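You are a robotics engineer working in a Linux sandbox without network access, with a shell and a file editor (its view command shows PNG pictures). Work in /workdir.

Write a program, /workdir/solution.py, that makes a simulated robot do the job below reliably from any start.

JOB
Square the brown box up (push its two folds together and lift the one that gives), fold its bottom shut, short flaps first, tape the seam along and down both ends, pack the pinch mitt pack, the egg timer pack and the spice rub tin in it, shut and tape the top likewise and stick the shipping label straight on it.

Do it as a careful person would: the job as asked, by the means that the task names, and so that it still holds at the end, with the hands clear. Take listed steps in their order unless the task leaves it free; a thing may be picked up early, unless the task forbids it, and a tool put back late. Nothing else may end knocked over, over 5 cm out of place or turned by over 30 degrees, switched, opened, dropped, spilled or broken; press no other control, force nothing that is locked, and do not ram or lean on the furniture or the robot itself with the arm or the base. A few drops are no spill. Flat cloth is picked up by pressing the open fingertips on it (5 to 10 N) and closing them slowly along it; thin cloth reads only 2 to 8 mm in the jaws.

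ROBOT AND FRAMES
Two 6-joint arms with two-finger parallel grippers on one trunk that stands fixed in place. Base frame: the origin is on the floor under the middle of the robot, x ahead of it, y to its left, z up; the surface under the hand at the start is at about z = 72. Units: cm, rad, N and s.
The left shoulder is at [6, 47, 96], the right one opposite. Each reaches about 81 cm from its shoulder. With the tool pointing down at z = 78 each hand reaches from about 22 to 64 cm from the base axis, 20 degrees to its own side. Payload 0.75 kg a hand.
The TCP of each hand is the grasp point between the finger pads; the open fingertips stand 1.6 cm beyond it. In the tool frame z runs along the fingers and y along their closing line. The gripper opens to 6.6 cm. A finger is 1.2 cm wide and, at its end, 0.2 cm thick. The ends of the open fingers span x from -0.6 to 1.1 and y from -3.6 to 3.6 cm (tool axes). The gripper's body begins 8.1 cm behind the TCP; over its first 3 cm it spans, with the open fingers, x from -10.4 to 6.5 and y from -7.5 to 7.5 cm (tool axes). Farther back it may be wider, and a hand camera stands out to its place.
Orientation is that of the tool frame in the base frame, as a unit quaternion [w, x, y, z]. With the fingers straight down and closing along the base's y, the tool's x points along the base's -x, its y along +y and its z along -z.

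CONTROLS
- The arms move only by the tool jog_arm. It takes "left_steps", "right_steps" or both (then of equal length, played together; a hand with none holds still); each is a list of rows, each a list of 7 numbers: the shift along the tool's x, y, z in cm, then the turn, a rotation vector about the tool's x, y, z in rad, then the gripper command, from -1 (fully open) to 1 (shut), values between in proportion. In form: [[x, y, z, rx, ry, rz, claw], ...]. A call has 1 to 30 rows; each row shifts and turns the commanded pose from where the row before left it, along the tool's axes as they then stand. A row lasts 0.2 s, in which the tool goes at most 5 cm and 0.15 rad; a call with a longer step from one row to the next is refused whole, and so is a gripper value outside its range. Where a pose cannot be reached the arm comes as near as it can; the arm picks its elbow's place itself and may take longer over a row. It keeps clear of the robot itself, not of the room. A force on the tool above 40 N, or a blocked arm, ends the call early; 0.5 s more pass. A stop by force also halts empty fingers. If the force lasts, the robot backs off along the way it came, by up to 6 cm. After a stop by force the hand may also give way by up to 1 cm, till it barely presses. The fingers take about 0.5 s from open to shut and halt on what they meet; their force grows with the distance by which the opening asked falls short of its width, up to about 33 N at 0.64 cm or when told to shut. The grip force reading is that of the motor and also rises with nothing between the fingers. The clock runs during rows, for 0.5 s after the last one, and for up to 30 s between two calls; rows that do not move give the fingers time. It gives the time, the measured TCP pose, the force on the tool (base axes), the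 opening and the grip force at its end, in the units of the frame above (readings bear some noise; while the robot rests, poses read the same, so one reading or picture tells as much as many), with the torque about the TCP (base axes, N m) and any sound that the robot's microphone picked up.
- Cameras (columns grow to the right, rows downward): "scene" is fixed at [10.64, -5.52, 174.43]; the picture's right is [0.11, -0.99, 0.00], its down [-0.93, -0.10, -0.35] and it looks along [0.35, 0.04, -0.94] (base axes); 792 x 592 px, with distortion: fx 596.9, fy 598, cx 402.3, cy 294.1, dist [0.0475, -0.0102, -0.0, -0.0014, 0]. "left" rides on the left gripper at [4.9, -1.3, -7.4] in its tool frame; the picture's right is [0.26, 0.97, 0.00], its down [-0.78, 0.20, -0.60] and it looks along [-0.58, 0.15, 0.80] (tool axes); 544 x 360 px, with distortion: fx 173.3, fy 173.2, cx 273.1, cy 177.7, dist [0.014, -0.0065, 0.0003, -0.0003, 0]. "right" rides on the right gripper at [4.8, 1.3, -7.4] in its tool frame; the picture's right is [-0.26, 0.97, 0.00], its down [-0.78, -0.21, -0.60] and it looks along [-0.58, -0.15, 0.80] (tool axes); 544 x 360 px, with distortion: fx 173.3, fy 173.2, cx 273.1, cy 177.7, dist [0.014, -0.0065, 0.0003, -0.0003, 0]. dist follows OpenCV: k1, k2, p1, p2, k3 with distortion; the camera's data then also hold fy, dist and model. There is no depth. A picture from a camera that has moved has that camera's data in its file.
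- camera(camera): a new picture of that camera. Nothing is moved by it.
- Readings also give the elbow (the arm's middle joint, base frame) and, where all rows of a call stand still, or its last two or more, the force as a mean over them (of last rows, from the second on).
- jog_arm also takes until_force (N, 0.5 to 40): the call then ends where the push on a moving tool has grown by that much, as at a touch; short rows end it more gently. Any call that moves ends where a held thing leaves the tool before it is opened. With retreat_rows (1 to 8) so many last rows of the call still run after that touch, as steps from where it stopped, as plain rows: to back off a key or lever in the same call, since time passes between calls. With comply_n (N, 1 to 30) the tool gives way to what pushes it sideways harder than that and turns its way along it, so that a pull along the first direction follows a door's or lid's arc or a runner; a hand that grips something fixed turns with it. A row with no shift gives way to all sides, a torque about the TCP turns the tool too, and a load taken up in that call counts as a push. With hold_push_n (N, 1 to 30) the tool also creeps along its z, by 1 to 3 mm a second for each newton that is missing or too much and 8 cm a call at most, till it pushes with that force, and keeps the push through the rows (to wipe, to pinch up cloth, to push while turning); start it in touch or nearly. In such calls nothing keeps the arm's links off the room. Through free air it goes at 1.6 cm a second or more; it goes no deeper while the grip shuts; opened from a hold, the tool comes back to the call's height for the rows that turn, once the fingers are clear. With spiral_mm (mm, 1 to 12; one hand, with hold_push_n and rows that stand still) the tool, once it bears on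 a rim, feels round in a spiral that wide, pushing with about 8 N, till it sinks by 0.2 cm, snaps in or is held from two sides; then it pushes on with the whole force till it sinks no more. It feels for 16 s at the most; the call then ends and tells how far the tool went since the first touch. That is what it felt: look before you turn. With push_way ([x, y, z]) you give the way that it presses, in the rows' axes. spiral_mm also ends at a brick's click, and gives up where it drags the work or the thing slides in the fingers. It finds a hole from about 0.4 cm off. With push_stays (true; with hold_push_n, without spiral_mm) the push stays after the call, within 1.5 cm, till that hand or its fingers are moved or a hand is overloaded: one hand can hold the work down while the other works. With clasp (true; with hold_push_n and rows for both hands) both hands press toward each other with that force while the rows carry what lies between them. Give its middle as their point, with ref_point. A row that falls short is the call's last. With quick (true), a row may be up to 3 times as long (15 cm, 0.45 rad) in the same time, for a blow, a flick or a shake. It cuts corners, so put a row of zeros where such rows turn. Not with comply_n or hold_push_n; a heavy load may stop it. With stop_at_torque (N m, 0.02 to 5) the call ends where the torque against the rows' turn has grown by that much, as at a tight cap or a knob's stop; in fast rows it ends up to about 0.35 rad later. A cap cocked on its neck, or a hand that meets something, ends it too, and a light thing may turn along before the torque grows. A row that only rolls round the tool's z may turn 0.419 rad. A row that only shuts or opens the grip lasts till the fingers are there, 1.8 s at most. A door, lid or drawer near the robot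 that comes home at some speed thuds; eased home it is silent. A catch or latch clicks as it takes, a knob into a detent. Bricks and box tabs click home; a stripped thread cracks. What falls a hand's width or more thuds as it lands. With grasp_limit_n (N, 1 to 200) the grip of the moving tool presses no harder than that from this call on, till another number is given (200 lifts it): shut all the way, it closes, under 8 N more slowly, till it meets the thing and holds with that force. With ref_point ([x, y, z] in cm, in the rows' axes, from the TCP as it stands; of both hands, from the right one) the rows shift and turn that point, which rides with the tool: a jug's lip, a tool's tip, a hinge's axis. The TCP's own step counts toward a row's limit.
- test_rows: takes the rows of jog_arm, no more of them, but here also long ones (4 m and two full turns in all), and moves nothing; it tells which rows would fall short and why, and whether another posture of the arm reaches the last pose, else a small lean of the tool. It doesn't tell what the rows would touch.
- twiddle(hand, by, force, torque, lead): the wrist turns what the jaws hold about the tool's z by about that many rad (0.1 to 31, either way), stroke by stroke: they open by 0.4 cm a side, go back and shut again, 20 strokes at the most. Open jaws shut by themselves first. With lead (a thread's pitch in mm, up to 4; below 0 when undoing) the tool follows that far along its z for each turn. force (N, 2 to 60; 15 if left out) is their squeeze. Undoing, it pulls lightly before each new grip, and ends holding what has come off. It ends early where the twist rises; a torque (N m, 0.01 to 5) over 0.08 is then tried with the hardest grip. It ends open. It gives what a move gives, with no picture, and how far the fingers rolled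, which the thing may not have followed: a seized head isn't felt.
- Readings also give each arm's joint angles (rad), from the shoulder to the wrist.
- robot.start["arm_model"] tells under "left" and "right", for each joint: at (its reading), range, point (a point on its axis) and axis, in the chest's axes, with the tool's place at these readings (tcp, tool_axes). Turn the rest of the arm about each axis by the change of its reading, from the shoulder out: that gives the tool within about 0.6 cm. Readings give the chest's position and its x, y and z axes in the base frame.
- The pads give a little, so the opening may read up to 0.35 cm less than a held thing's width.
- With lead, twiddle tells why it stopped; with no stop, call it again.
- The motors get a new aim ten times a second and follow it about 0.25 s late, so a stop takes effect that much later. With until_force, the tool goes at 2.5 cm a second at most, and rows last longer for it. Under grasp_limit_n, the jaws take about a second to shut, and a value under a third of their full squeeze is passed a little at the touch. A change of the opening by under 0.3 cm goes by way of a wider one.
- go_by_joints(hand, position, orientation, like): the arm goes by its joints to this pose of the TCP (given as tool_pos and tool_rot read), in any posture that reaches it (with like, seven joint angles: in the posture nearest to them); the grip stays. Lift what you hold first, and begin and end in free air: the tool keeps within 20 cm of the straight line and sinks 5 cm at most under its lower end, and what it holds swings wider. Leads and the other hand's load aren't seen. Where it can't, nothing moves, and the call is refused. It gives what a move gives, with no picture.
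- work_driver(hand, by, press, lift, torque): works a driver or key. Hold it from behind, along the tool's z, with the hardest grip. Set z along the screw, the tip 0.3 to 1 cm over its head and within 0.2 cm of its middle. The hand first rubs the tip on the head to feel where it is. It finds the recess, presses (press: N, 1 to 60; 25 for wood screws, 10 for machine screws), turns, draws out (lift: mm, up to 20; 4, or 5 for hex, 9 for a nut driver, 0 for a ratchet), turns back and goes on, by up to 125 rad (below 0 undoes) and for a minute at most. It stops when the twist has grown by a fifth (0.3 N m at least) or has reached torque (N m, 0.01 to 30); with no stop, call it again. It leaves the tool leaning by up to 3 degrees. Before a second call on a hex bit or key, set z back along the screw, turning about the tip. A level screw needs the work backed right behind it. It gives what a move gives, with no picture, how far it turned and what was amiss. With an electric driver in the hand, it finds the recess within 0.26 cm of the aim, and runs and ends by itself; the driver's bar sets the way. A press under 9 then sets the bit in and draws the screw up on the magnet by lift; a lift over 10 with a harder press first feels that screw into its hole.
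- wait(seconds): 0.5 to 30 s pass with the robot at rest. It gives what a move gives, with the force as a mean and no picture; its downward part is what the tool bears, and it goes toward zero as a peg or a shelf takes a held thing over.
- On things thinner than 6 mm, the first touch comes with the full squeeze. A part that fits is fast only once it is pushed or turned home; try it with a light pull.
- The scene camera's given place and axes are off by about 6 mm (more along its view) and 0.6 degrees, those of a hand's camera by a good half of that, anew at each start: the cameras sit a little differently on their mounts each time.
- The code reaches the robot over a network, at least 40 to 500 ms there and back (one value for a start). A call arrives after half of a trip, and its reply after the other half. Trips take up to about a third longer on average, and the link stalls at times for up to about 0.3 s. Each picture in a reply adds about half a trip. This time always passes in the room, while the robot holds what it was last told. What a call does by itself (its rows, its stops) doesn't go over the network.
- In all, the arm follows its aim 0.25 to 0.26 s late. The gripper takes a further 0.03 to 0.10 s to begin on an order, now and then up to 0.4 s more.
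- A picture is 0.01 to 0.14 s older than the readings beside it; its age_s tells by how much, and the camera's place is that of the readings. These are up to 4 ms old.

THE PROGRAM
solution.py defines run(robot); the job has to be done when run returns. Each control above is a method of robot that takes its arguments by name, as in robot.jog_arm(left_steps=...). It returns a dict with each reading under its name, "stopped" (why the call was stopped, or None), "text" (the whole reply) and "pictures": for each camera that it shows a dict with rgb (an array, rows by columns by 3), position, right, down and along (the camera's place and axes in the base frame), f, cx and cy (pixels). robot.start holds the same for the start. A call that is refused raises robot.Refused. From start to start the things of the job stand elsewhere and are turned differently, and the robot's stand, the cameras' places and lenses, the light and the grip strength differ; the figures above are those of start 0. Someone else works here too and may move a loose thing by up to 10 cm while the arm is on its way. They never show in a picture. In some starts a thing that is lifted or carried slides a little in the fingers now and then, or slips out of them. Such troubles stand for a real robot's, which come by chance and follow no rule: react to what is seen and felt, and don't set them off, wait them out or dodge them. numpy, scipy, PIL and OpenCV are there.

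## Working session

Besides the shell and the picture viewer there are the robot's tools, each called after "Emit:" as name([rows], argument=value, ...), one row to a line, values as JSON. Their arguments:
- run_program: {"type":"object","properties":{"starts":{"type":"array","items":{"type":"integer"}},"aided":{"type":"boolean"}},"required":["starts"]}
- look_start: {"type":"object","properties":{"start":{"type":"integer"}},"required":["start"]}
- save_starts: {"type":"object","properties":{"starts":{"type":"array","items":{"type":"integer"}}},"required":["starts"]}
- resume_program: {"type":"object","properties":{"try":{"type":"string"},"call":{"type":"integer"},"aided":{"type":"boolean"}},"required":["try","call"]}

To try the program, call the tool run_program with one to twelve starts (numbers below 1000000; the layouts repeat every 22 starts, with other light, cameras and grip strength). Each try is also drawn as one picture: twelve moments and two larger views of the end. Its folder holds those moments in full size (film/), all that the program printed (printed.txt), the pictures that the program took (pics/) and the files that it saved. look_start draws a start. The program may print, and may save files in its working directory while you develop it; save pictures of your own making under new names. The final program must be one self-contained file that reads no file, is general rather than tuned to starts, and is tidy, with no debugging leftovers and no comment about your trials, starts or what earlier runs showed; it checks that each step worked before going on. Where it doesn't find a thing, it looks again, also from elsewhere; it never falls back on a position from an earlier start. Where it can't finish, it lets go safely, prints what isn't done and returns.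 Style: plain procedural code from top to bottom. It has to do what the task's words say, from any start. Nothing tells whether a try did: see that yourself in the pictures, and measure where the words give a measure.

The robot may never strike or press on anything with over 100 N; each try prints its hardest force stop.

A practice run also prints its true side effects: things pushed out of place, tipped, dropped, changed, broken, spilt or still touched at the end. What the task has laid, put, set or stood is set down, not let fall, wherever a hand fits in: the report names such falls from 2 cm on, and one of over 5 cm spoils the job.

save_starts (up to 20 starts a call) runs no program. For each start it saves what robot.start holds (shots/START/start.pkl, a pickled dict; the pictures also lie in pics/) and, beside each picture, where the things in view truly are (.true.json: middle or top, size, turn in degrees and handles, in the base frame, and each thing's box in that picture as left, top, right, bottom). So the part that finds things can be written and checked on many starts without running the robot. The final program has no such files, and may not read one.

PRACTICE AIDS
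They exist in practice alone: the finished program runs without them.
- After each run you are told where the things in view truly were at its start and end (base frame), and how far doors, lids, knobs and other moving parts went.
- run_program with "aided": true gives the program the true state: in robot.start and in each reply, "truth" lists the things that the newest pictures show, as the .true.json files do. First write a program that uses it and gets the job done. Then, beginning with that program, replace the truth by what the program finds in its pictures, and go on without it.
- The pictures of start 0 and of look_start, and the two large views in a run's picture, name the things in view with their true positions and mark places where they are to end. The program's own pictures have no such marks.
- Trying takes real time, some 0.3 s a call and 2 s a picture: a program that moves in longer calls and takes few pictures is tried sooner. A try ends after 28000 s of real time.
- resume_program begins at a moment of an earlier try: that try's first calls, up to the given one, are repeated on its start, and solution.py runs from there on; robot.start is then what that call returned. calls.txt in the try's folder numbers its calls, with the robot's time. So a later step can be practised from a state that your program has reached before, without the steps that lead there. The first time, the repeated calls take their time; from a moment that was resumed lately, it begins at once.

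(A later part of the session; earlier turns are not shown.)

Emit:
run_program(starts=[0,1,2,4,5,6,7,8,9], aided=true)

```text
start 0: the program ran to its end; ended at 75 s after 42 calls; force stops 0; side effects: none; picture: runs/074_start0/film.png
truly, at the start (base frame, cm): brown box middle [42.2, -10.5, 72.2], turned -104.0 degrees; pinch mitt pack middle [43.0, 27.9, 74.4], turned 145.0 degrees; brown box inside top [37.9, -9.4, 80.3], turned -104.0 degrees; egg timer pack middle [38.3, 20.2, 74.2], turned 148.0 degrees; spice rub tin middle [33.5, 12.4, 74.4], turned 148.0 degrees; shipping label middle [68.7, 14.7, 79.5], turned -86.0 degrees; brown box back wall middle [38.2, -26.0, 73.1], turned to 178.0 degrees (shut 90.0, open 0.0); brown box left wall middle [43.2, -6.7, 72.8], turned to 2.0 degrees (shut 90.0, open 0.0); brown box front bottom flap middle [33.3, -8.3, 72.2], turned to -0.0 degrees (shut 90.0, open 0.0); brown box back bottom flap middle [29.4, -23.7, 73.1], turned to 0.0 degrees (shut 90.0, open 0.0); brown box left bottom flap middle [34.7, -4.5, 72.8], turned to 0.0 degrees (shut 90.0, open 0.0); prize tray middle [38.3, 20.2, 72.4], turned 148.0 degrees; brown box front top flap middle [51.0, -12.8, 72.2], turned to 0.0 degrees (shut 90.0, open 0.0); brown box back top flap middle [47.0, -28.3, 73.1], turned to 0.0 degrees (shut 90.0, open 0.0); brown box left top flap middle [51.7, -8.8, 72.8], turned to 0.0 degrees (shut 90.0, open 0.0); red tape gun middle [41.9, -45.5, 74.9], turned -17.0 degrees
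truly, at the end (base frame, cm): pinch mitt pack middle [43.0, 27.9, 74.4], turned 145.0 degrees; brown box inside top [37.9, -9.4, 80.3], turned -104.0 degrees; egg timer pack middle [38.3, 20.2, 74.2], turned 148.0 degrees; spice rub tin middle [33.5, 12.4, 74.4], turned 148.0 degrees; shipping label middle [68.7, 14.7, 79.5], turned -86.0 degrees; label feeder middle [71.2, 14.9, 75.7], turned -86.0 degrees; prize tray middle [38.3, 20.2, 72.4], turned 148.0 degrees; brown box left top flap middle [51.7, -8.8, 72.8], turned to 0.0 degrees (shut 90.0, open 0.0); brown box back bottom flap middle [29.4, -23.7, 73.1], turned to 0.0 degrees (shut 90.0, open 0.0); brown box left wall middle [43.2, -6.7, 72.8], turned to 2.0 degrees (shut 90.0, open 0.0); brown box back wall middle [38.2, -26.0, 73.1], turned to 178.0 degrees (shut 90.0, open 0.0); red tape gun middle [41.9, -45.5, 74.9], turned -17.0 degrees; brown box left bottom flap middle [34.7, -4.5, 72.8], turned to 0.0 degrees (shut 90.0, open 0.0); brown box back top flap middle [47.0, -28.3, 73.1], turned to 0.0 degrees (shut 90.0, open 0.0); brown box front top flap middle [51.0, -12.8, 72.2], turned to 0.0 degrees (shut 90.0, open 0.0); brown box front bottom flap middle [33.3, -8.3, 72.2], turned to -0.0 degrees (shut 90.0, open 0.0)
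truly, parts that move: brown box back wall turns from 90 (shut) to 0 (open) degrees: 178 at the start, 178 to 178 on the way, 178 at the end; brown box left wall turns from 90 (shut) to 0 (open) degrees: 2 at the start, 2 to 2 on the way, 2 at the end; brown box front bottom flap turns from 90 (shut) to 0 (open) degrees: -0 at the start, -0 to -0 on the way, -0 at the end; brown box back bottom flap turns from 90 (shut) to 0 (open) degrees: 0 at the start, 0 to 0 on the way, 0 at the end; brown box left bottom flap turns from 90 (shut) to 0 (open) degrees: 0 at the start, 0 to 0 on the way, 0 at the end; brown box front top flap turns from 90 (shut) to 0 (open) degrees: 0 at the start, 0 to 0 on the way, 0 at the end; brown box back top flap turns from 90 (shut) to 0 (open) degrees: 0 at the start, 0 to 0 on the way, 0 at the end; brown box left top flap turns from 90 (shut) to 0 (open) degrees: 0 at the start, 0 to 0 on the way, 0 at the end
CP survey 30

start 1: the program ran to its end; ended at 87 s after 42 calls; force stops 0; side effects: none; picture: runs/074_start1/film.png
truly, at the start (base frame, cm): pinch mitt pack middle [34.1, 19.3, 74.4], turned -40.0 degrees; brown box inside top [35.0, -11.2, 80.3], turned -76.0 degrees; egg timer pack middle [39.4, 26.6, 74.2], turned -36.0 degrees; spice rub tin middle [44.9, 34.0, 74.4], turned -36.0 degrees; shipping label middle [63.0, 20.2, 79.5], turned -68.0 degrees; prize tray middle [39.4, 26.6, 72.4], turned -36.0 degrees; brown box left wall middle [38.4, -6.3, 72.8], turned to 2.0 degrees (shut 90.0, open 0.0); brown box left bottom flap middle [29.9, -8.3, 72.8], turned to 0.0 degrees (shut 90.0, open 0.0); brown box front bottom flap middle [30.5, -12.3, 72.2], turned to 0.0 degrees (shut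 90.0, open 0.0); label feeder middle [65.4, 21.1, 75.7], turned -68.0 degrees; brown box left top flap middle [46.9, -4.2, 72.8], turned to 0.0 degrees (shut 90.0, open 0.0); brown box front top flap middle [48.2, -8.0, 72.2], turned to 0.0 degrees (shut 90.0, open 0.0); brown box back wall middle [43.1, -25.7, 73.1], turned to 178.0 degrees (shut 90.0, open 0.0); brown box back bottom flap middle [34.3, -27.9, 73.1], turned to 0.0 degrees (shut 90.0, open 0.0); brown box back top flap middle [52.0, -23.6, 73.1], turned to 0.0 degrees (shut 90.0, open 0.0); brown box right wall middle [44.1, -29.6, 72.5], turned to 2.0 degrees (shut 90.0, open 0.0)
truly, at the end (base frame, cm): pinch mitt pack middle [34.1, 19.3, 74.4], turned -40.0 degrees; brown box inside top [35.0, -11.2, 80.3], turned -76.0 degrees; egg timer pack middle [39.4, 26.6, 74.2], turned -36.0 degrees; spice rub tin middle [44.9, 34.0, 74.4], turned -36.0 degrees; shipping label middle [63.0, 20.2, 79.5], turned -68.0 degrees; prize tray middle [39.4, 26.6, 72.4], turned -36.0 degrees; label feeder middle [65.4, 21.1, 75.7], turned -68.0 degrees; brown box back bottom flap middle [34.3, -27.9, 73.1], turned to 0.0 degrees (shut 90.0, open 0.0); brown box right bottom flap middle [35.6, -31.7, 72.5], turned to -0.0 degrees (shut 90.0, open 0.0); brown box left top flap middle [46.9, -4.2, 72.8], turned to 0.0 degrees (shut 90.0, open 0.0); brown box back wall middle [43.1, -25.7, 73.1], turned to 178.0 degrees (shut 90.0, open 0.0); brown box right wall middle [44.1, -29.6, 72.5], turned to 2.0 degrees (shut 90.0, open 0.0); red tape gun middle [44.9, -51.6, 74.9], turned 19.0 degrees; brown box left wall middle [38.4, -6.3, 72.8], turned to 2.0 degrees (shut 90.0, open 0.0); brown box front top flap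 middle [48.2, -8.0, 72.2], turned to 0.0 degrees (shut 90.0, open 0.0); brown box front bottom flap middle [30.5, -12.3, 72.2], turned to 0.0 degrees (shut 90.0, open 0.0)
truly, parts that move: brown box left wall turns from 90 (shut) to 0 (open) degrees: 2 at the start, 2 to 2 on the way, 2 at the end; brown box left bottom flap turns from 90 (shut) to 0 (open) degrees: 0 at the start, 0 to 0 on the way, 0 at the end; brown box front bottom flap turns from 90 (shut) to 0 (open) degrees: 0 at the start, 0 to 0 on the way, 0 at the end; brown box left top flap turns from 90 (shut) to 0 (open) degrees: 0 at the start, 0 to 0 on the way, 0 at the end; brown box front top flap turns from 90 (shut) to 0 (open) degrees: 0 at the start, 0 to 0 on the way, 0 at the end; brown box back wall turns from 90 (shut) to 0 (open) degrees: 178 at the start, 178 to 178 on the way, 178 at the end; brown box back bottom flap turns from 90 (shut) to 0 (open) degrees: 0 at the start, 0 to 0 on the way, 0 at the end; brown box back top flap turns from 90 (shut) to 0 (open) degrees: 0 at the start, 0 to 0 on the way, 0 at the end
CP survey 30

start 2: the program ran to its end; ended at 84 s after 43 calls; force stops 0; side effects: none; picture: runs/074_start2/film.png
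truly, at the start (base frame, cm): brown box middle [42.2, -13.0, 72.2], turned -94.0 degrees; pinch mitt pack middle [35.6, 18.2, 74.4], turned -26.0 degrees; brown box inside top [37.7, -12.7, 80.3], turned -94.0 degrees; egg timer pack middle [39.0, 26.5, 74.2], turned -22.0 degrees; spice rub tin middle [42.5, 35.0, 74.4], turned -22.0 degrees; shipping label middle [63.4, 14.7, 79.5], turned -59.0 degrees; prize tray middle [39.0, 26.5, 72.4], turned -22.0 degrees; brown box left wall middle [42.4, -9.0, 72.8], turned to 2.0 degrees (shut 90.0, open 0.0); brown box front bottom flap middle [33.0, -12.4, 72.2], turned to 0.0 degrees (shut 90.0, open 0.0); brown box left bottom flap middle [33.7, -8.4, 72.8], turned to 0.0 degrees (shut 90.0, open 0.0); brown box back wall middle [41.1, -28.9, 73.1], turned to 178.0 degrees (shut 90.0, open 0.0); brown box left top flap middle [51.2, -9.6, 72.8], turned to 0.0 degrees (shut 90.0, open 0.0); brown box front top flap middle [51.3, -13.6, 72.2], turned to 0.0 degrees (shut 90.0, open 0.0); brown box back bottom flap middle [32.0, -28.3, 73.1], turned to 0.0 degrees (shut 90.0, open 0.0); brown box back top flap middle [50.2, -29.5, 73.1], turned to 0.0 degrees (shut 90.0, open 0.0); label feeder middle [65.6, 16.0, 75.7], turned -59.0 degrees
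truly, at the end (base frame, cm): pinch mitt pack middle [35.6, 18.2, 74.4], turned -26.0 degrees; brown box inside top [37.7, -12.7, 80.3], turned -94.0 degrees; egg timer pack middle [39.0, 26.5, 74.2], turned -22.0 degrees; shipping label middle [63.4, 14.7, 79.5], turned -59.0 degrees; label feeder middle [65.6, 16.0, 75.7], turned -59.0 degrees; prize tray middle [39.0, 26.5, 72.4], turned -22.0 degrees; brown box back bottom flap middle [32.0, -28.3, 73.1], turned to 0.0 degrees (shut 90.0, open 0.0); brown box back wall middle [41.1, -28.9, 73.1], turned to 178.0 degrees (shut 90.0, open 0.0); brown box left top flap middle [51.2, -9.6, 72.8], turned to 0.0 degrees (shut 90.0, open 0.0); brown box left wall middle [42.4, -9.0, 72.8], turned to 2.0 degrees (shut 90.0, open 0.0); red tape gun middle [40.0, -53.9, 74.9], turned 23.0 degrees; brown box left bottom flap middle [33.7, -8.4, 72.8], turned to 0.0 degrees (shut 90.0, open 0.0); brown box back top flap middle [50.2, -29.5, 73.1], turned to 0.0 degrees (shut 90.0, open 0.0); brown box front top flap middle [51.3, -13.6, 72.2], turned to 0.0 degrees (shut 90.0, open 0.0); brown box front bottom flap middle [33.0, -12.4, 72.2], turned to 0.0 degrees (shut 90.0, open 0.0); box leaflet middle [72.7, -18.3, 85.3], turned -89.0 degrees
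truly, parts that move: brown box left wall turns from 90 (shut) to 0 (open) degrees: 2 at the start, 2 to 2 on the way, 2 at the end; brown box front bottom flap turns from 90 (shut) to 0 (open) degrees: 0 at the start, 0 to 0 on the way, 0 at the end; brown box left bottom flap turns from 90 (shut) to 0 (open) degrees: 0 at the start, 0 to 0 on the way, 0 at the end; brown box back wall turns from 90 (shut) to 0 (open) degrees: 178 at the start, 178 to 178 on the way, 178 at the end; brown box left top flap turns from 90 (shut) to 0 (open) degrees: 0 at the start, 0 to 0 on the way, 0 at the end; brown box front top flap turns from 90 (shut) to 0 (open) degrees: 0 at the start, 0 to 0 on the way, 0 at the end; brown box back bottom flap turns from 90 (shut) to 0 (open) degrees: 0 at the start, 0 to 0 on the way, 0 at the end; brown box back top flap turns from 90 (shut) to 0 (open) degrees: 0 at the start, 0 to 0 on the way, 0 at the end
CP survey 31

start 4: the program ran to its end; ended at 72 s after 43 calls; force stops 0; side effects: none; picture: runs/074_start4/film.png
truly, at the start (base frame, cm): brown box middle [37.0, -8.9, 72.2], turned -95.0 degrees; pinch mitt pack middle [42.4, 15.2, 74.4], turned 18.0 degrees; brown box inside top [32.6, -8.5, 80.3], turned -95.0 degrees; egg timer pack middle [39.2, 23.6, 74.2], turned 21.0 degrees; spice rub tin middle [35.8, 32.2, 74.4], turned 21.0 degrees; shipping label middle [65.6, 20.1, 79.5], turned -74.0 degrees; brown box left wall middle [37.4, -4.9, 72.8], turned to 2.0 degrees (shut 90.0, open 0.0); brown box left top flap middle [46.1, -5.7, 72.8], turned to 0.0 degrees (shut 90.0, open 0.0); brown box front top flap middle [46.1, -9.8, 72.2], turned to 0.0 degrees (shut 90.0, open 0.0);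 prize tray middle [39.2, 23.6, 72.4], turned 21.0 degrees; brown box left bottom flap middle [28.7, -4.1, 72.8], turned to 0.0 degrees (shut 90.0, open 0.0); brown box front bottom flap middle [27.9, -8.1, 72.2], turned to 0.0 degrees (shut 90.0, open 0.0); brown box back wall middle [35.5, -24.9, 73.1], turned to 178.0 degrees (shut 90.0, open 0.0); brown box back top flap middle [44.6, -25.7, 73.1], turned to 0.0 degrees (shut 90.0, open 0.0); brown box back bottom flap middle [26.4, -24.0, 73.1], turned to 0.0 degrees (shut 90.0, open 0.0); box leaflet middle [75.0, -16.2, 85.3], turned -79.0 degrees
truly, at the end (base frame, cm): pinch mitt pack middle [42.4, 15.2, 74.4], turned 18.0 degrees; brown box inside top [32.6, -8.5, 80.3], turned -95.0 degrees; egg timer pack middle [39.2, 23.6, 74.2], turned 21.0 degrees; spice rub tin middle [35.8, 32.2, 74.4], turned 21.0 degrees; shipping label middle [65.6, 20.1, 79.5], turned -74.0 degrees; label feeder middle [68.1, 20.8, 75.7], turned -74.0 degrees; prize tray middle [39.2, 23.6, 72.4], turned 21.0 degrees; brown box back wall middle [35.5, -24.9, 73.1], turned to 178.0 degrees (shut 90.0, open 0.0); brown box back bottom flap middle [26.4, -24.0, 73.1], turned to 0.0 degrees (shut 90.0, open 0.0); brown box back top flap middle [44.6, -25.7, 73.1], turned to 0.0 degrees (shut 90.0, open 0.0); red tape gun middle [44.5, -45.2, 74.9], turned 1.0 degrees; brown box left top flap middle [46.1, -5.7, 72.8], turned to 0.0 degrees (shut 90.0, open 0.0); brown box left wall middle [37.4, -4.9, 72.8], turned to 2.0 degrees (shut 90.0, open 0.0); brown box front top flap middle [46.1, -9.8, 72.2], turned to 0.0 degrees (shut 90.0, open 0.0); brown box front bottom flap middle [27.9, -8.1, 72.2], turned to 0.0 degrees (shut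 90.0, open 0.0); brown box left bottom flap middle [28.7, -4.1, 72.8], turned to 0.0 degrees (shut 90.0, open 0.0)
truly, parts that move: brown box left wall turns from 90 (shut) to 0 (open) degrees: 2 at the start, 2 to 2 on the way, 2 at the end; brown box left top flap turns from 90 (shut) to 0 (open) degrees: 0 at the start, 0 to 0 on the way, 0 at the end; brown box front top flap turns from 90 (shut) to 0 (open) degrees: 0 at the start, 0 to 0 on the way, 0 at the end; brown box left bottom flap turns from 90 (shut) to 0 (open) degrees: 0 at the start, 0 to 0 on the way, 0 at the end; brown box front bottom flap turns from 90 (shut) to 0 (open) degrees: 0 at the start, 0 to 0 on the way, 0 at the end; brown box back wall turns from 90 (shut) to 0 (open) degrees: 178 at the start, 178 to 178 on the way, 178 at the end; brown box back top flap turns from 90 (shut) to 0 (open) degrees: 0 at the start, 0 to 0 on the way, 0 at the end; brown box back bottom flap turns from 90 (shut) to 0 (open) degrees: 0 at the start, 0 to 0 on the way, 0 at the end
CP survey 30

start 5: the program ran to its end; ended at 72 s after 43 calls; force stops 0; side effects: none; picture: runs/074_start5/film.png
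truly, at the start (base frame, cm): brown box middle [39.8, -8.2, 72.2], turned -87.0 degrees; pinch mitt pack middle [47.1, 19.1, 74.4], turned 32.0 degrees; brown box inside top [35.3, -8.4, 80.3], turned -87.0 degrees; egg timer pack middle [41.8, 26.4, 74.2], turned 36.0 degrees; spice rub tin middle [36.4, 33.8, 74.4], turned 36.0 degrees; shipping label middle [63.7, 25.6, 79.5], turned -73.0 degrees; prize tray middle [41.8, 26.4, 72.4], turned 36.0 degrees; brown box left bottom flap middle [30.8, -4.6, 72.8], turned to 0.0 degrees (shut 90.0, open 0.0); brown box front bottom flap middle [30.6, -8.7, 72.2], turned to 0.0 degrees (shut 90.0, open 0.0); brown box left wall middle [39.5, -4.1, 72.8], turned to 2.0 degrees (shut 90.0, open 0.0); brown box back bottom flap middle [31.5, -24.6, 73.1], turned to 0.0 degrees (shut 90.0, open 0.0); brown box back wall middle [40.7, -24.1, 73.1], turned to 178.0 degrees (shut 90.0, open 0.0); brown box left top flap middle [48.3, -3.7, 72.8], turned to 0.0 degrees (shut 90.0, open 0.0); brown box front top flap middle [48.9, -7.6, 72.2], turned to 0.0 degrees (shut 90.0, open 0.0); label feeder middle [66.2, 26.4, 75.7], turned -73.0 degrees; brown box back top flap middle [49.8, -23.6, 73.1], turned to 0.0 degrees (shut 90.0, open 0.0)
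truly, at the end (base frame, cm): pinch mitt pack middle [47.1, 19.1, 74.4], turned 32.0 degrees; brown box inside top [35.3, -8.4, 80.3], turned -87.0 degrees; egg timer pack middle [41.8, 26.4, 74.2], turned 36.0 degrees; spice rub tin middle [36.4, 33.8, 74.4], turned 36.0 degrees; shipping label middle [63.7, 25.6, 79.5], turned -73.0 degrees; prize tray middle [41.8, 26.4, 72.4], turned 36.0 degrees; label feeder middle [66.2, 26.4, 75.7], turned -73.0 degrees; brown box back bottom flap middle [31.5, -24.6, 73.1], turned to 0.0 degrees (shut 90.0, open 0.0); red tape gun middle [40.8, -44.4, 74.9], turned 3.0 degrees; brown box back wall middle [40.7, -24.1, 73.1], turned to 178.0 degrees (shut 90.0, open 0.0); brown box left top flap middle [48.3, -3.7, 72.8], turned to 0.0 degrees (shut 90.0, open 0.0); brown box left wall middle [39.5, -4.1, 72.8], turned to 2.0 degrees (shut 90.0, open 0.0); brown box back top flap middle [49.8, -23.6, 73.1], turned to 0.0 degrees (shut 90.0, open 0.0); brown box front top flap middle [48.9, -7.6, 72.2], turned to 0.0 degrees (shut 90.0, open 0.0); brown box front bottom flap middle [30.6, -8.7, 72.2], turned to 0.0 degrees (shut 90.0, open 0.0); brown box left bottom flap middle [30.8, -4.6, 72.8], turned to 0.0 degrees (shut 90.0, open 0.0)
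truly, parts that move: brown box left bottom flap turns from 90 (shut) to 0 (open) degrees: 0 at the start, 0 to 0 on the way, 0 at the end; brown box front bottom flap turns from 90 (shut) to 0 (open) degrees: 0 at the start, 0 to 0 on the way, 0 at the end; brown box left wall turns from 90 (shut) to 0 (open) degrees: 2 at the start, 2 to 2 on the way, 2 at the end; brown box back bottom flap turns from 90 (shut) to 0 (open) degrees: 0 at the start, 0 to 0 on the way, 0 at the end; brown box back wall turns from 90 (shut) to 0 (open) degrees: 178 at the start, 178 to 178 on the way, 178 at the end; brown box left top flap turns from 90 (shut) to 0 (open) degrees: 0 at the start, 0 to 0 on the way, 0 at the end; brown box front top flap turns from 90 (shut) to 0 (open) degrees: 0 at the start, 0 to 0 on the way, 0 at the end; brown box back top flap turns from 90 (shut) to 0 (open) degrees: 0 at the start, 0 to 0 on the way, 0 at the end
CP survey 30

start 6: the program ran to its end; ended at 94 s after 45 calls; force stops 0; side effects: none; picture: runs/074_start6/film.png
truly, at the start (base frame, cm): brown box middle [41.3, -8.5, 72.2], turned -90.0 degrees; pinch mitt pack middle [52.5, 29.0, 74.4], turned 77.0 degrees; brown box inside top [36.8, -8.5, 80.3], turned -90.0 degrees; egg timer pack middle [43.6, 30.5, 74.2], turned 81.0 degrees; spice rub tin middle [34.5, 32.0, 74.4], turned 81.0 degrees; shipping label middle [64.7, 21.0, 79.5], turned -90.0 degrees; brown box left bottom flap middle [32.6, -4.5, 72.8], turned to 0.0 degrees (shut 90.0, open 0.0); brown box front bottom flap middle [32.2, -8.5, 72.2], turned to 0.0 degrees (shut 90.0, open 0.0); brown box left wall middle [41.3, -4.5, 72.8], turned to 2.0 degrees (shut 90.0, open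 0.0); prize tray middle [43.6, 30.5, 72.4], turned 81.0 degrees; brown box back bottom flap middle [32.2, -24.5, 73.1], turned to 0.0 degrees (shut 90.0, open 0.0); brown box left top flap middle [50.0, -4.5, 72.8], turned to 0.0 degrees (shut 90.0, open 0.0); brown box front top flap middle [50.4, -8.5, 72.2], turned to 0.0 degrees (shut 90.0, open 0.0); label feeder middle [67.3, 21.0, 75.7], turned -90.0 degrees; brown box back wall middle [41.3, -24.5, 73.1], turned to 178.0 degrees (shut 90.0, open 0.0); brown box back top flap middle [50.4, -24.5, 73.1], turned to 0.0 degrees (shut 90.0, open 0.0)
truly, at the end (base frame, cm): brown box middle [41.3, -8.5, 72.2], turned -90.0 degrees; pinch mitt pack middle [52.5, 29.0, 74.4], turned 77.0 degrees; brown box inside top [36.8, -8.5, 80.3], turned -90.0 degrees; egg timer pack middle [43.6, 30.5, 74.2], turned 81.0 degrees; spice rub tin middle [34.5, 32.0, 74.4], turned 81.0 degrees; shipping label middle [64.7, 21.0, 79.5], turned -90.0 degrees; prize tray middle [43.6, 30.5, 72.4], turned 81.0 degrees; label feeder middle [67.3, 21.0, 75.7], turned -90.0 degrees; brown box back bottom flap middle [32.2, -24.5, 73.1], turned to 0.0 degrees (shut 90.0, open 0.0); brown box left top flap middle [50.0, -4.5, 72.8], turned to 0.0 degrees (shut 90.0, open 0.0); brown box left wall middle [41.3, -4.5, 72.8], turned to 2.0 degrees (shut 90.0, open 0.0); brown box back wall middle [41.3, -24.5, 73.1], turned to 178.0 degrees (shut 90.0, open 0.0); red tape gun middle [43.3, -45.0, 74.9], turned 0.0 degrees; brown box front top flap middle [50.4, -8.5, 72.2], turned to 0.0 degrees (shut 90.0, open 0.0); brown box left bottom flap middle [32.6, -4.5, 72.8], turned to 0.0 degrees (shut 90.0, open 0.0); brown box back top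 flap middle [50.4, -24.5, 73.1], turned to 0.0 degrees (shut 90.0, open 0.0)
truly, parts that move: brown box left bottom flap turns from 90 (shut) to 0 (open) degrees: 0 at the start, 0 to 0 on the way, 0 at the end; brown box front bottom flap turns from 90 (shut) to 0 (open) degrees: 0 at the start, 0 to 0 on the way, 0 at the end; brown box left wall turns from 90 (shut) to 0 (open) degrees: 2 at the start, 2 to 2 on the way, 2 at the end; brown box back bottom flap turns from 90 (shut) to 0 (open) degrees: 0 at the start, 0 to 0 on the way, 0 at the end; brown box left top flap turns from 90 (shut) to 0 (open) degrees: 0 at the start, 0 to 0 on the way, 0 at the end; brown box front top flap turns from 90 (shut) to 0 (open) degrees: 0 at the start, 0 to 0 on the way, 0 at the end; brown box back wall turns from 90 (shut) to 0 (open) degrees: 178 at the start, 178 to 178 on the way, 178 at the end; brown box back top flap turns from 90 (shut) to 0 (open) degrees: 0 at the start, 0 to 0 on the way, 0 at the end
CP survey 32

start 7: the program ran to its end; ended at 80 s after 44 calls; force stops 0; side effects: none; picture: runs/074_start7/film.png
truly, at the start (base frame, cm): brown box middle [42.1, -8.7, 72.2], turned -81.0 degrees; pinch mitt pack middle [48.2, 16.0, 74.4], turned 35.0 degrees; brown box inside top [37.7, -9.4, 80.3], turned -81.0 degrees; egg timer pack middle [42.6, 23.0, 74.2], turned 38.0 degrees; spice rub tin middle [36.9, 30.2, 74.4], turned 38.0 degrees; shipping label middle [66.0, 17.4, 79.5], turned -78.0 degrees; brown box left bottom flap middle [32.8, -6.1, 72.8], turned to 0.0 degrees (shut 90.0, open 0.0); brown box front bottom flap middle [33.1, -10.2, 72.2], turned to 0.0 degrees (shut 90.0, open 0.0); brown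 box left wall middle [41.4, -4.7, 72.8], turned to 2.0 degrees (shut 90.0, open 0.0); brown box back bottom flap middle [35.6, -25.9, 73.1], turned to 0.0 degrees (shut 90.0, open 0.0); brown box back wall middle [44.7, -24.5, 73.1], turned to 178.0 degrees (shut 90.0, open 0.0); brown box left top flap middle [50.1, -3.3, 72.8], turned to 0.0 degrees (shut 90.0, open 0.0); brown box front top flap middle [51.1, -7.2, 72.2], turned to 0.0 degrees (shut 90.0, open 0.0); prize tray middle [42.6, 23.0, 72.4], turned 38.0 degrees; brown box back top flap middle [53.7, -23.0, 73.1], turned to 0.0 degrees (shut 90.0, open 0.0); red tape gun middle [42.7, -43.7, 74.9], turned 15.0 degrees
truly, at the end (base frame, cm): brown box middle [42.1, -8.7, 72.2], turned -81.0 degrees; pinch mitt pack middle [48.2, 16.0, 74.4], turned 35.0 degrees; brown box inside top [37.7, -9.4, 80.3], turned -81.0 degrees; egg timer pack middle [42.6, 23.0, 74.2], turned 38.0 degrees; spice rub tin middle [36.9, 30.2, 74.4], turned 38.0 degrees; shipping label middle [66.0, 17.4, 79.5], turned -78.0 degrees; prize tray middle [42.6, 23.0, 72.4], turned 38.0 degrees; label feeder middle [68.5, 17.9, 75.7], turned -78.0 degrees; brown box left top flap middle [50.1, -3.3, 72.8], turned to 0.0 degrees (shut 90.0, open 0.0); brown box back bottom flap middle [35.6, -25.9, 73.1], turned to 0.0 degrees (shut 90.0, open 0.0); brown box left wall middle [41.4, -4.7, 72.8], turned to 2.0 degrees (shut 90.0, open 0.0); brown box front top flap middle [51.1, -7.2, 72.2], turned to 0.0 degrees (shut 90.0, open 0.0); red tape gun middle [42.7, -43.7, 74.9], turned 15.0 degrees; brown box back wall middle [44.7, -24.5, 73.1], turned to 178.0 degrees (shut 90.0, open 0.0); brown box left bottom flap middle [32.8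, -6.1, 72.8], turned to 0.0 degrees (shut 90.0, open 0.0); brown box front bottom flap middle [33.1, -10.2, 72.2], turned to 0.0 degrees (shut 90.0, open 0.0)
truly, parts that move: brown box left bottom flap turns from 90 (shut) to 0 (open) degrees: 0 at the start, 0 to 0 on the way, 0 at the end; brown box front bottom flap turns from 90 (shut) to 0 (open) degrees: 0 at the start, 0 to 0 on the way, 0 at the end; brown box left wall turns from 90 (shut) to 0 (open) degrees: 2 at the start, 2 to 2 on the way, 2 at the end; brown box back bottom flap turns from 90 (shut) to 0 (open) degrees: 0 at the start, 0 to 0 on the way, 0 at the end; brown box back wall turns from 90 (shut) to 0 (open) degrees: 178 at the start, 178 to 178 on the way, 178 at the end; brown box left top flap turns from 90 (shut) to 0 (open) degrees: 0 at the start, 0 to 0 on the way, 0 at the end; brown box front top flap turns from 90 (shut) to 0 (open) degrees: 0 at the start, 0 to 0 on the way, 0 at the end; brown box back top flap turns from 90 (shut) to 0 (open) degrees: 0 at the start, 0 to 0 on the way, 0 at the end
CP survey 32

start 8: the program ran to its end; ended at 71 s after 43 calls; force stops 0; side effects: none; picture: runs/074_start8/film.png
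truly, at the start (base frame, cm): brown box middle [43.7, -8.9, 72.2], turned -87.0 degrees; pinch mitt pack middle [44.3, 13.6, 74.4], turned 19.0 degrees; brown box inside top [39.2, -9.1, 80.3], turned -87.0 degrees; egg timer pack middle [40.7, 21.9, 74.2], turned 23.0 degrees; spice rub tin middle [37.2, 30.3, 74.4], turned 23.0 degrees; shipping label middle [67.0, 22.5, 79.5], turned -112.0 degrees; prize tray middle [40.7, 21.9, 72.4], turned 23.0 degrees; brown box left bottom flap middle [34.7, -5.3, 72.8], turned to 0.0 degrees (shut 90.0, open 0.0); brown box front bottom flap middle [34.6, -9.4, 72.2], turned to 0.0 degrees (shut 90.0, open 0.0); brown box left wall middle [43.5, -4.9, 72.8], turned to 2.0 degrees (shut 90.0, open 0.0); brown box back bottom flap middle [35.4, -25.3, 73.1], turned to 0.0 degrees (shut 90.0, open 0.0); brown box back wall middle [44.5, -24.9, 73.1], turned to 178.0 degrees (shut 90.0, open 0.0); brown box left top flap middle [52.2, -4.4, 72.8], turned to 0.0 degrees (shut 90.0, open 0.0); brown box front top flap middle [52.8, -8.4, 72.2], turned to 0.0 degrees (shut 90.0, open 0.0); brown box back top flap middle [53.7, -24.4, 73.1], turned to 0.0 degrees (shut 90.0, open 0.0); box leaflet middle [68.8, -11.1, 85.3], turned -87.0 degrees
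truly, at the end (base frame, cm): pinch mitt pack middle [44.3, 13.6, 74.4], turned 19.0 degrees; brown box inside top [39.2, -9.1, 80.3], turned -87.0 degrees; egg timer pack middle [40.7, 21.9, 74.2], turned 23.0 degrees; spice rub tin middle [37.2, 30.3, 74.4], turned 23.0 degrees; shipping label middle [67.0, 22.5, 79.5], turned -112.0 degrees; prize tray middle [40.7, 21.9, 72.4], turned 23.0 degrees; label feeder middle [69.4, 21.6, 75.7], turned -112.0 degrees; brown box back bottom flap middle [35.4, -25.3, 73.1], turned to 0.0 degrees (shut 90.0, open 0.0); red tape gun middle [42.8, -46.3, 74.9], turned -18.0 degrees; brown box back wall middle [44.5, -24.9, 73.1], turned to 178.0 degrees (shut 90.0, open 0.0); brown box left top flap middle [52.2, -4.4, 72.8], turned to 0.0 degrees (shut 90.0, open 0.0); brown box left wall middle [43.5, -4.9, 72.8], turned to 2.0 degrees (shut 90.0, open 0.0); brown box front top flap middle [52.8, -8.4, 72.2], turned to 0.0 degrees (shut 90.0, open 0.0); brown box back top flap middle [53.7, -24.4, 73.1], turned to 0.0 degrees (shut 90.0, open 0.0); brown box left bottom flap middle [34.7, -5.3, 72.8], turned to 0.0 degrees (shut 90.0, open 0.0); brown box front bottom flap middle [34.6, -9.4, 72.2], turned to 0.0 degrees (shut 90.0, open 0.0)
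truly, parts that move: brown box left bottom flap turns from 90 (shut) to 0 (open) degrees: 0 at the start, 0 to 0 on the way, 0 at the end; brown box front bottom flap turns from 90 (shut) to 0 (open) degrees: 0 at the start, 0 to 0 on the way, 0 at the end; brown box left wall turns from 90 (shut) to 0 (open) degrees: 2 at the start, 2 to 2 on the way, 2 at the end; brown box back bottom flap turns from 90 (shut) to 0 (open) degrees: 0 at the start, 0 to 0 on the way, 0 at the end; brown box back wall turns from 90 (shut) to 0 (open) degrees: 178 at the start, 178 to 178 on the way, 178 at the end; brown box left top flap turns from 90 (shut) to 0 (open) degrees: 0 at the start, 0 to 0 on the way, 0 at the end; brown box front top flap turns from 90 (shut) to 0 (open) degrees: 0 at the start, 0 to 0 on the way, 0 at the end; brown box back top flap turns from 90 (shut) to 0 (open) degrees: 0 at the start, 0 to 0 on the way, 0 at the end
CP survey 30

start 9: the program ran to its end; ended at 75 s after 43 calls; force stops 0; side effects: none; picture: runs/074_start9/film.png
truly, at the start (base frame, cm): brown box middle [39.0, -17.0, 72.2], turned -82.0 degrees; pinch mitt pack middle [43.5, 6.1, 74.4], turned -8.0 degrees; brown box inside top [34.6, -17.6, 80.3], turned -82.0 degrees; egg timer pack middle [44.1, 15.0, 74.2], turned -4.0 degrees; spice rub tin middle [44.8, 24.2, 74.4], turned -4.0 degrees; shipping label middle [63.0, 12.7, 79.5], turned -72.0 degrees; brown box left wall middle [38.5, -13.0, 72.8], turned to 2.0 degrees (shut 90.0, open 0.0); brown box left bottom flap middle [29.8, -14.3, 72.8], turned to 0.0 degrees (shut 90.0, open 0.0); brown box front bottom flap middle [30.0, -18.3, 72.2], turned to 0.0 degrees (shut 90.0,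 open 0.0); brown box left top flap middle [47.1, -11.7, 72.8], turned to 0.0 degrees (shut 90.0, open 0.0); brown box front top flap middle [48.1, -15.6, 72.2], turned to 0.0 degrees (shut 90.0, open 0.0); prize tray middle [44.1, 15.0, 72.4], turned -4.0 degrees; brown box back wall middle [41.4, -32.8, 73.1], turned to 178.0 degrees (shut 90.0, open 0.0); brown box back bottom flap middle [32.3, -34.1, 73.1], turned to 0.0 degrees (shut 90.0, open 0.0); brown box back top flap middle [50.4, -31.5, 73.1], turned to 0.0 degrees (shut 90.0, open 0.0); label feeder middle [65.5, 13.5, 75.7], turned -72.0 degrees
truly, at the end (base frame, cm): brown box middle [39.0, -17.0, 72.2], turned -82.0 degrees; pinch mitt pack middle [43.5, 6.1, 74.4], turned -8.0 degrees; brown box inside top [34.6, -17.6, 80.3], turned -82.0 degrees; egg timer pack middle [44.1, 15.0, 74.2], turned -4.0 degrees; spice rub tin middle [44.8, 24.2, 74.4], turned -4.0 degrees; shipping label middle [63.0, 12.7, 79.5], turned -72.0 degrees; prize tray middle [44.1, 15.0, 72.4], turned -4.0 degrees; label feeder middle [65.5, 13.5, 75.7], turned -72.0 degrees; brown box back bottom flap middle [32.3, -34.1, 73.1], turned to 0.0 degrees (shut 90.0, open 0.0); brown box back wall middle [41.4, -32.8, 73.1], turned to 178.0 degrees (shut 90.0, open 0.0); brown box left top flap middle [47.1, -11.7, 72.8], turned to 0.0 degrees (shut 90.0, open 0.0); brown box front bottom flap middle [30.0, -18.3, 72.2], turned to 0.0 degrees (shut 90.0, open 0.0); brown box left wall middle [38.5, -13.0, 72.8], turned to 2.0 degrees (shut 90.0, open 0.0); brown box back top flap middle [50.4, -31.5, 73.1], turned to 0.0 degrees (shut 90.0, open 0.0); brown box front top flap middle [48.1, -15.6, 72.2], turned to 0.0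 degrees (shut 90.0, open 0.0); brown box left bottom flap middle [29.8, -14.3, 72.8], turned to 0.0 degrees (shut 90.0, open 0.0)
truly, parts that move: brown box left wall turns from 90 (shut) to 0 (open) degrees: 2 at the start, 2 to 2 on the way, 2 at the end; brown box left bottom flap turns from 90 (shut) to 0 (open) degrees: 0 at the start, 0 to 0 on the way, 0 at the end; brown box front bottom flap turns from 90 (shut) to 0 (open) degrees: 0 at the start, 0 to 0 on the way, 0 at the end; brown box left top flap turns from 90 (shut) to 0 (open) degrees: 0 at the start, 0 to 0 on the way, 0 at the end; brown box front top flap turns from 90 (shut) to 0 (open) degrees: 0 at the start, 0 to 0 on the way, 0 at the end; brown box back wall turns from 90 (shut) to 0 (open) degrees: 178 at the start, 178 to 178 on the way, 178 at the end; brown box back bottom flap turns from 90 (shut) to 0 (open) degrees: 0 at the start, 0 to 0 on the way, 0 at the end; brown box back top flap turns from 90 (shut) to 0 (open) degrees: 0 at the start, 0 to 0 on the way, 0 at the end
CP survey 31
```

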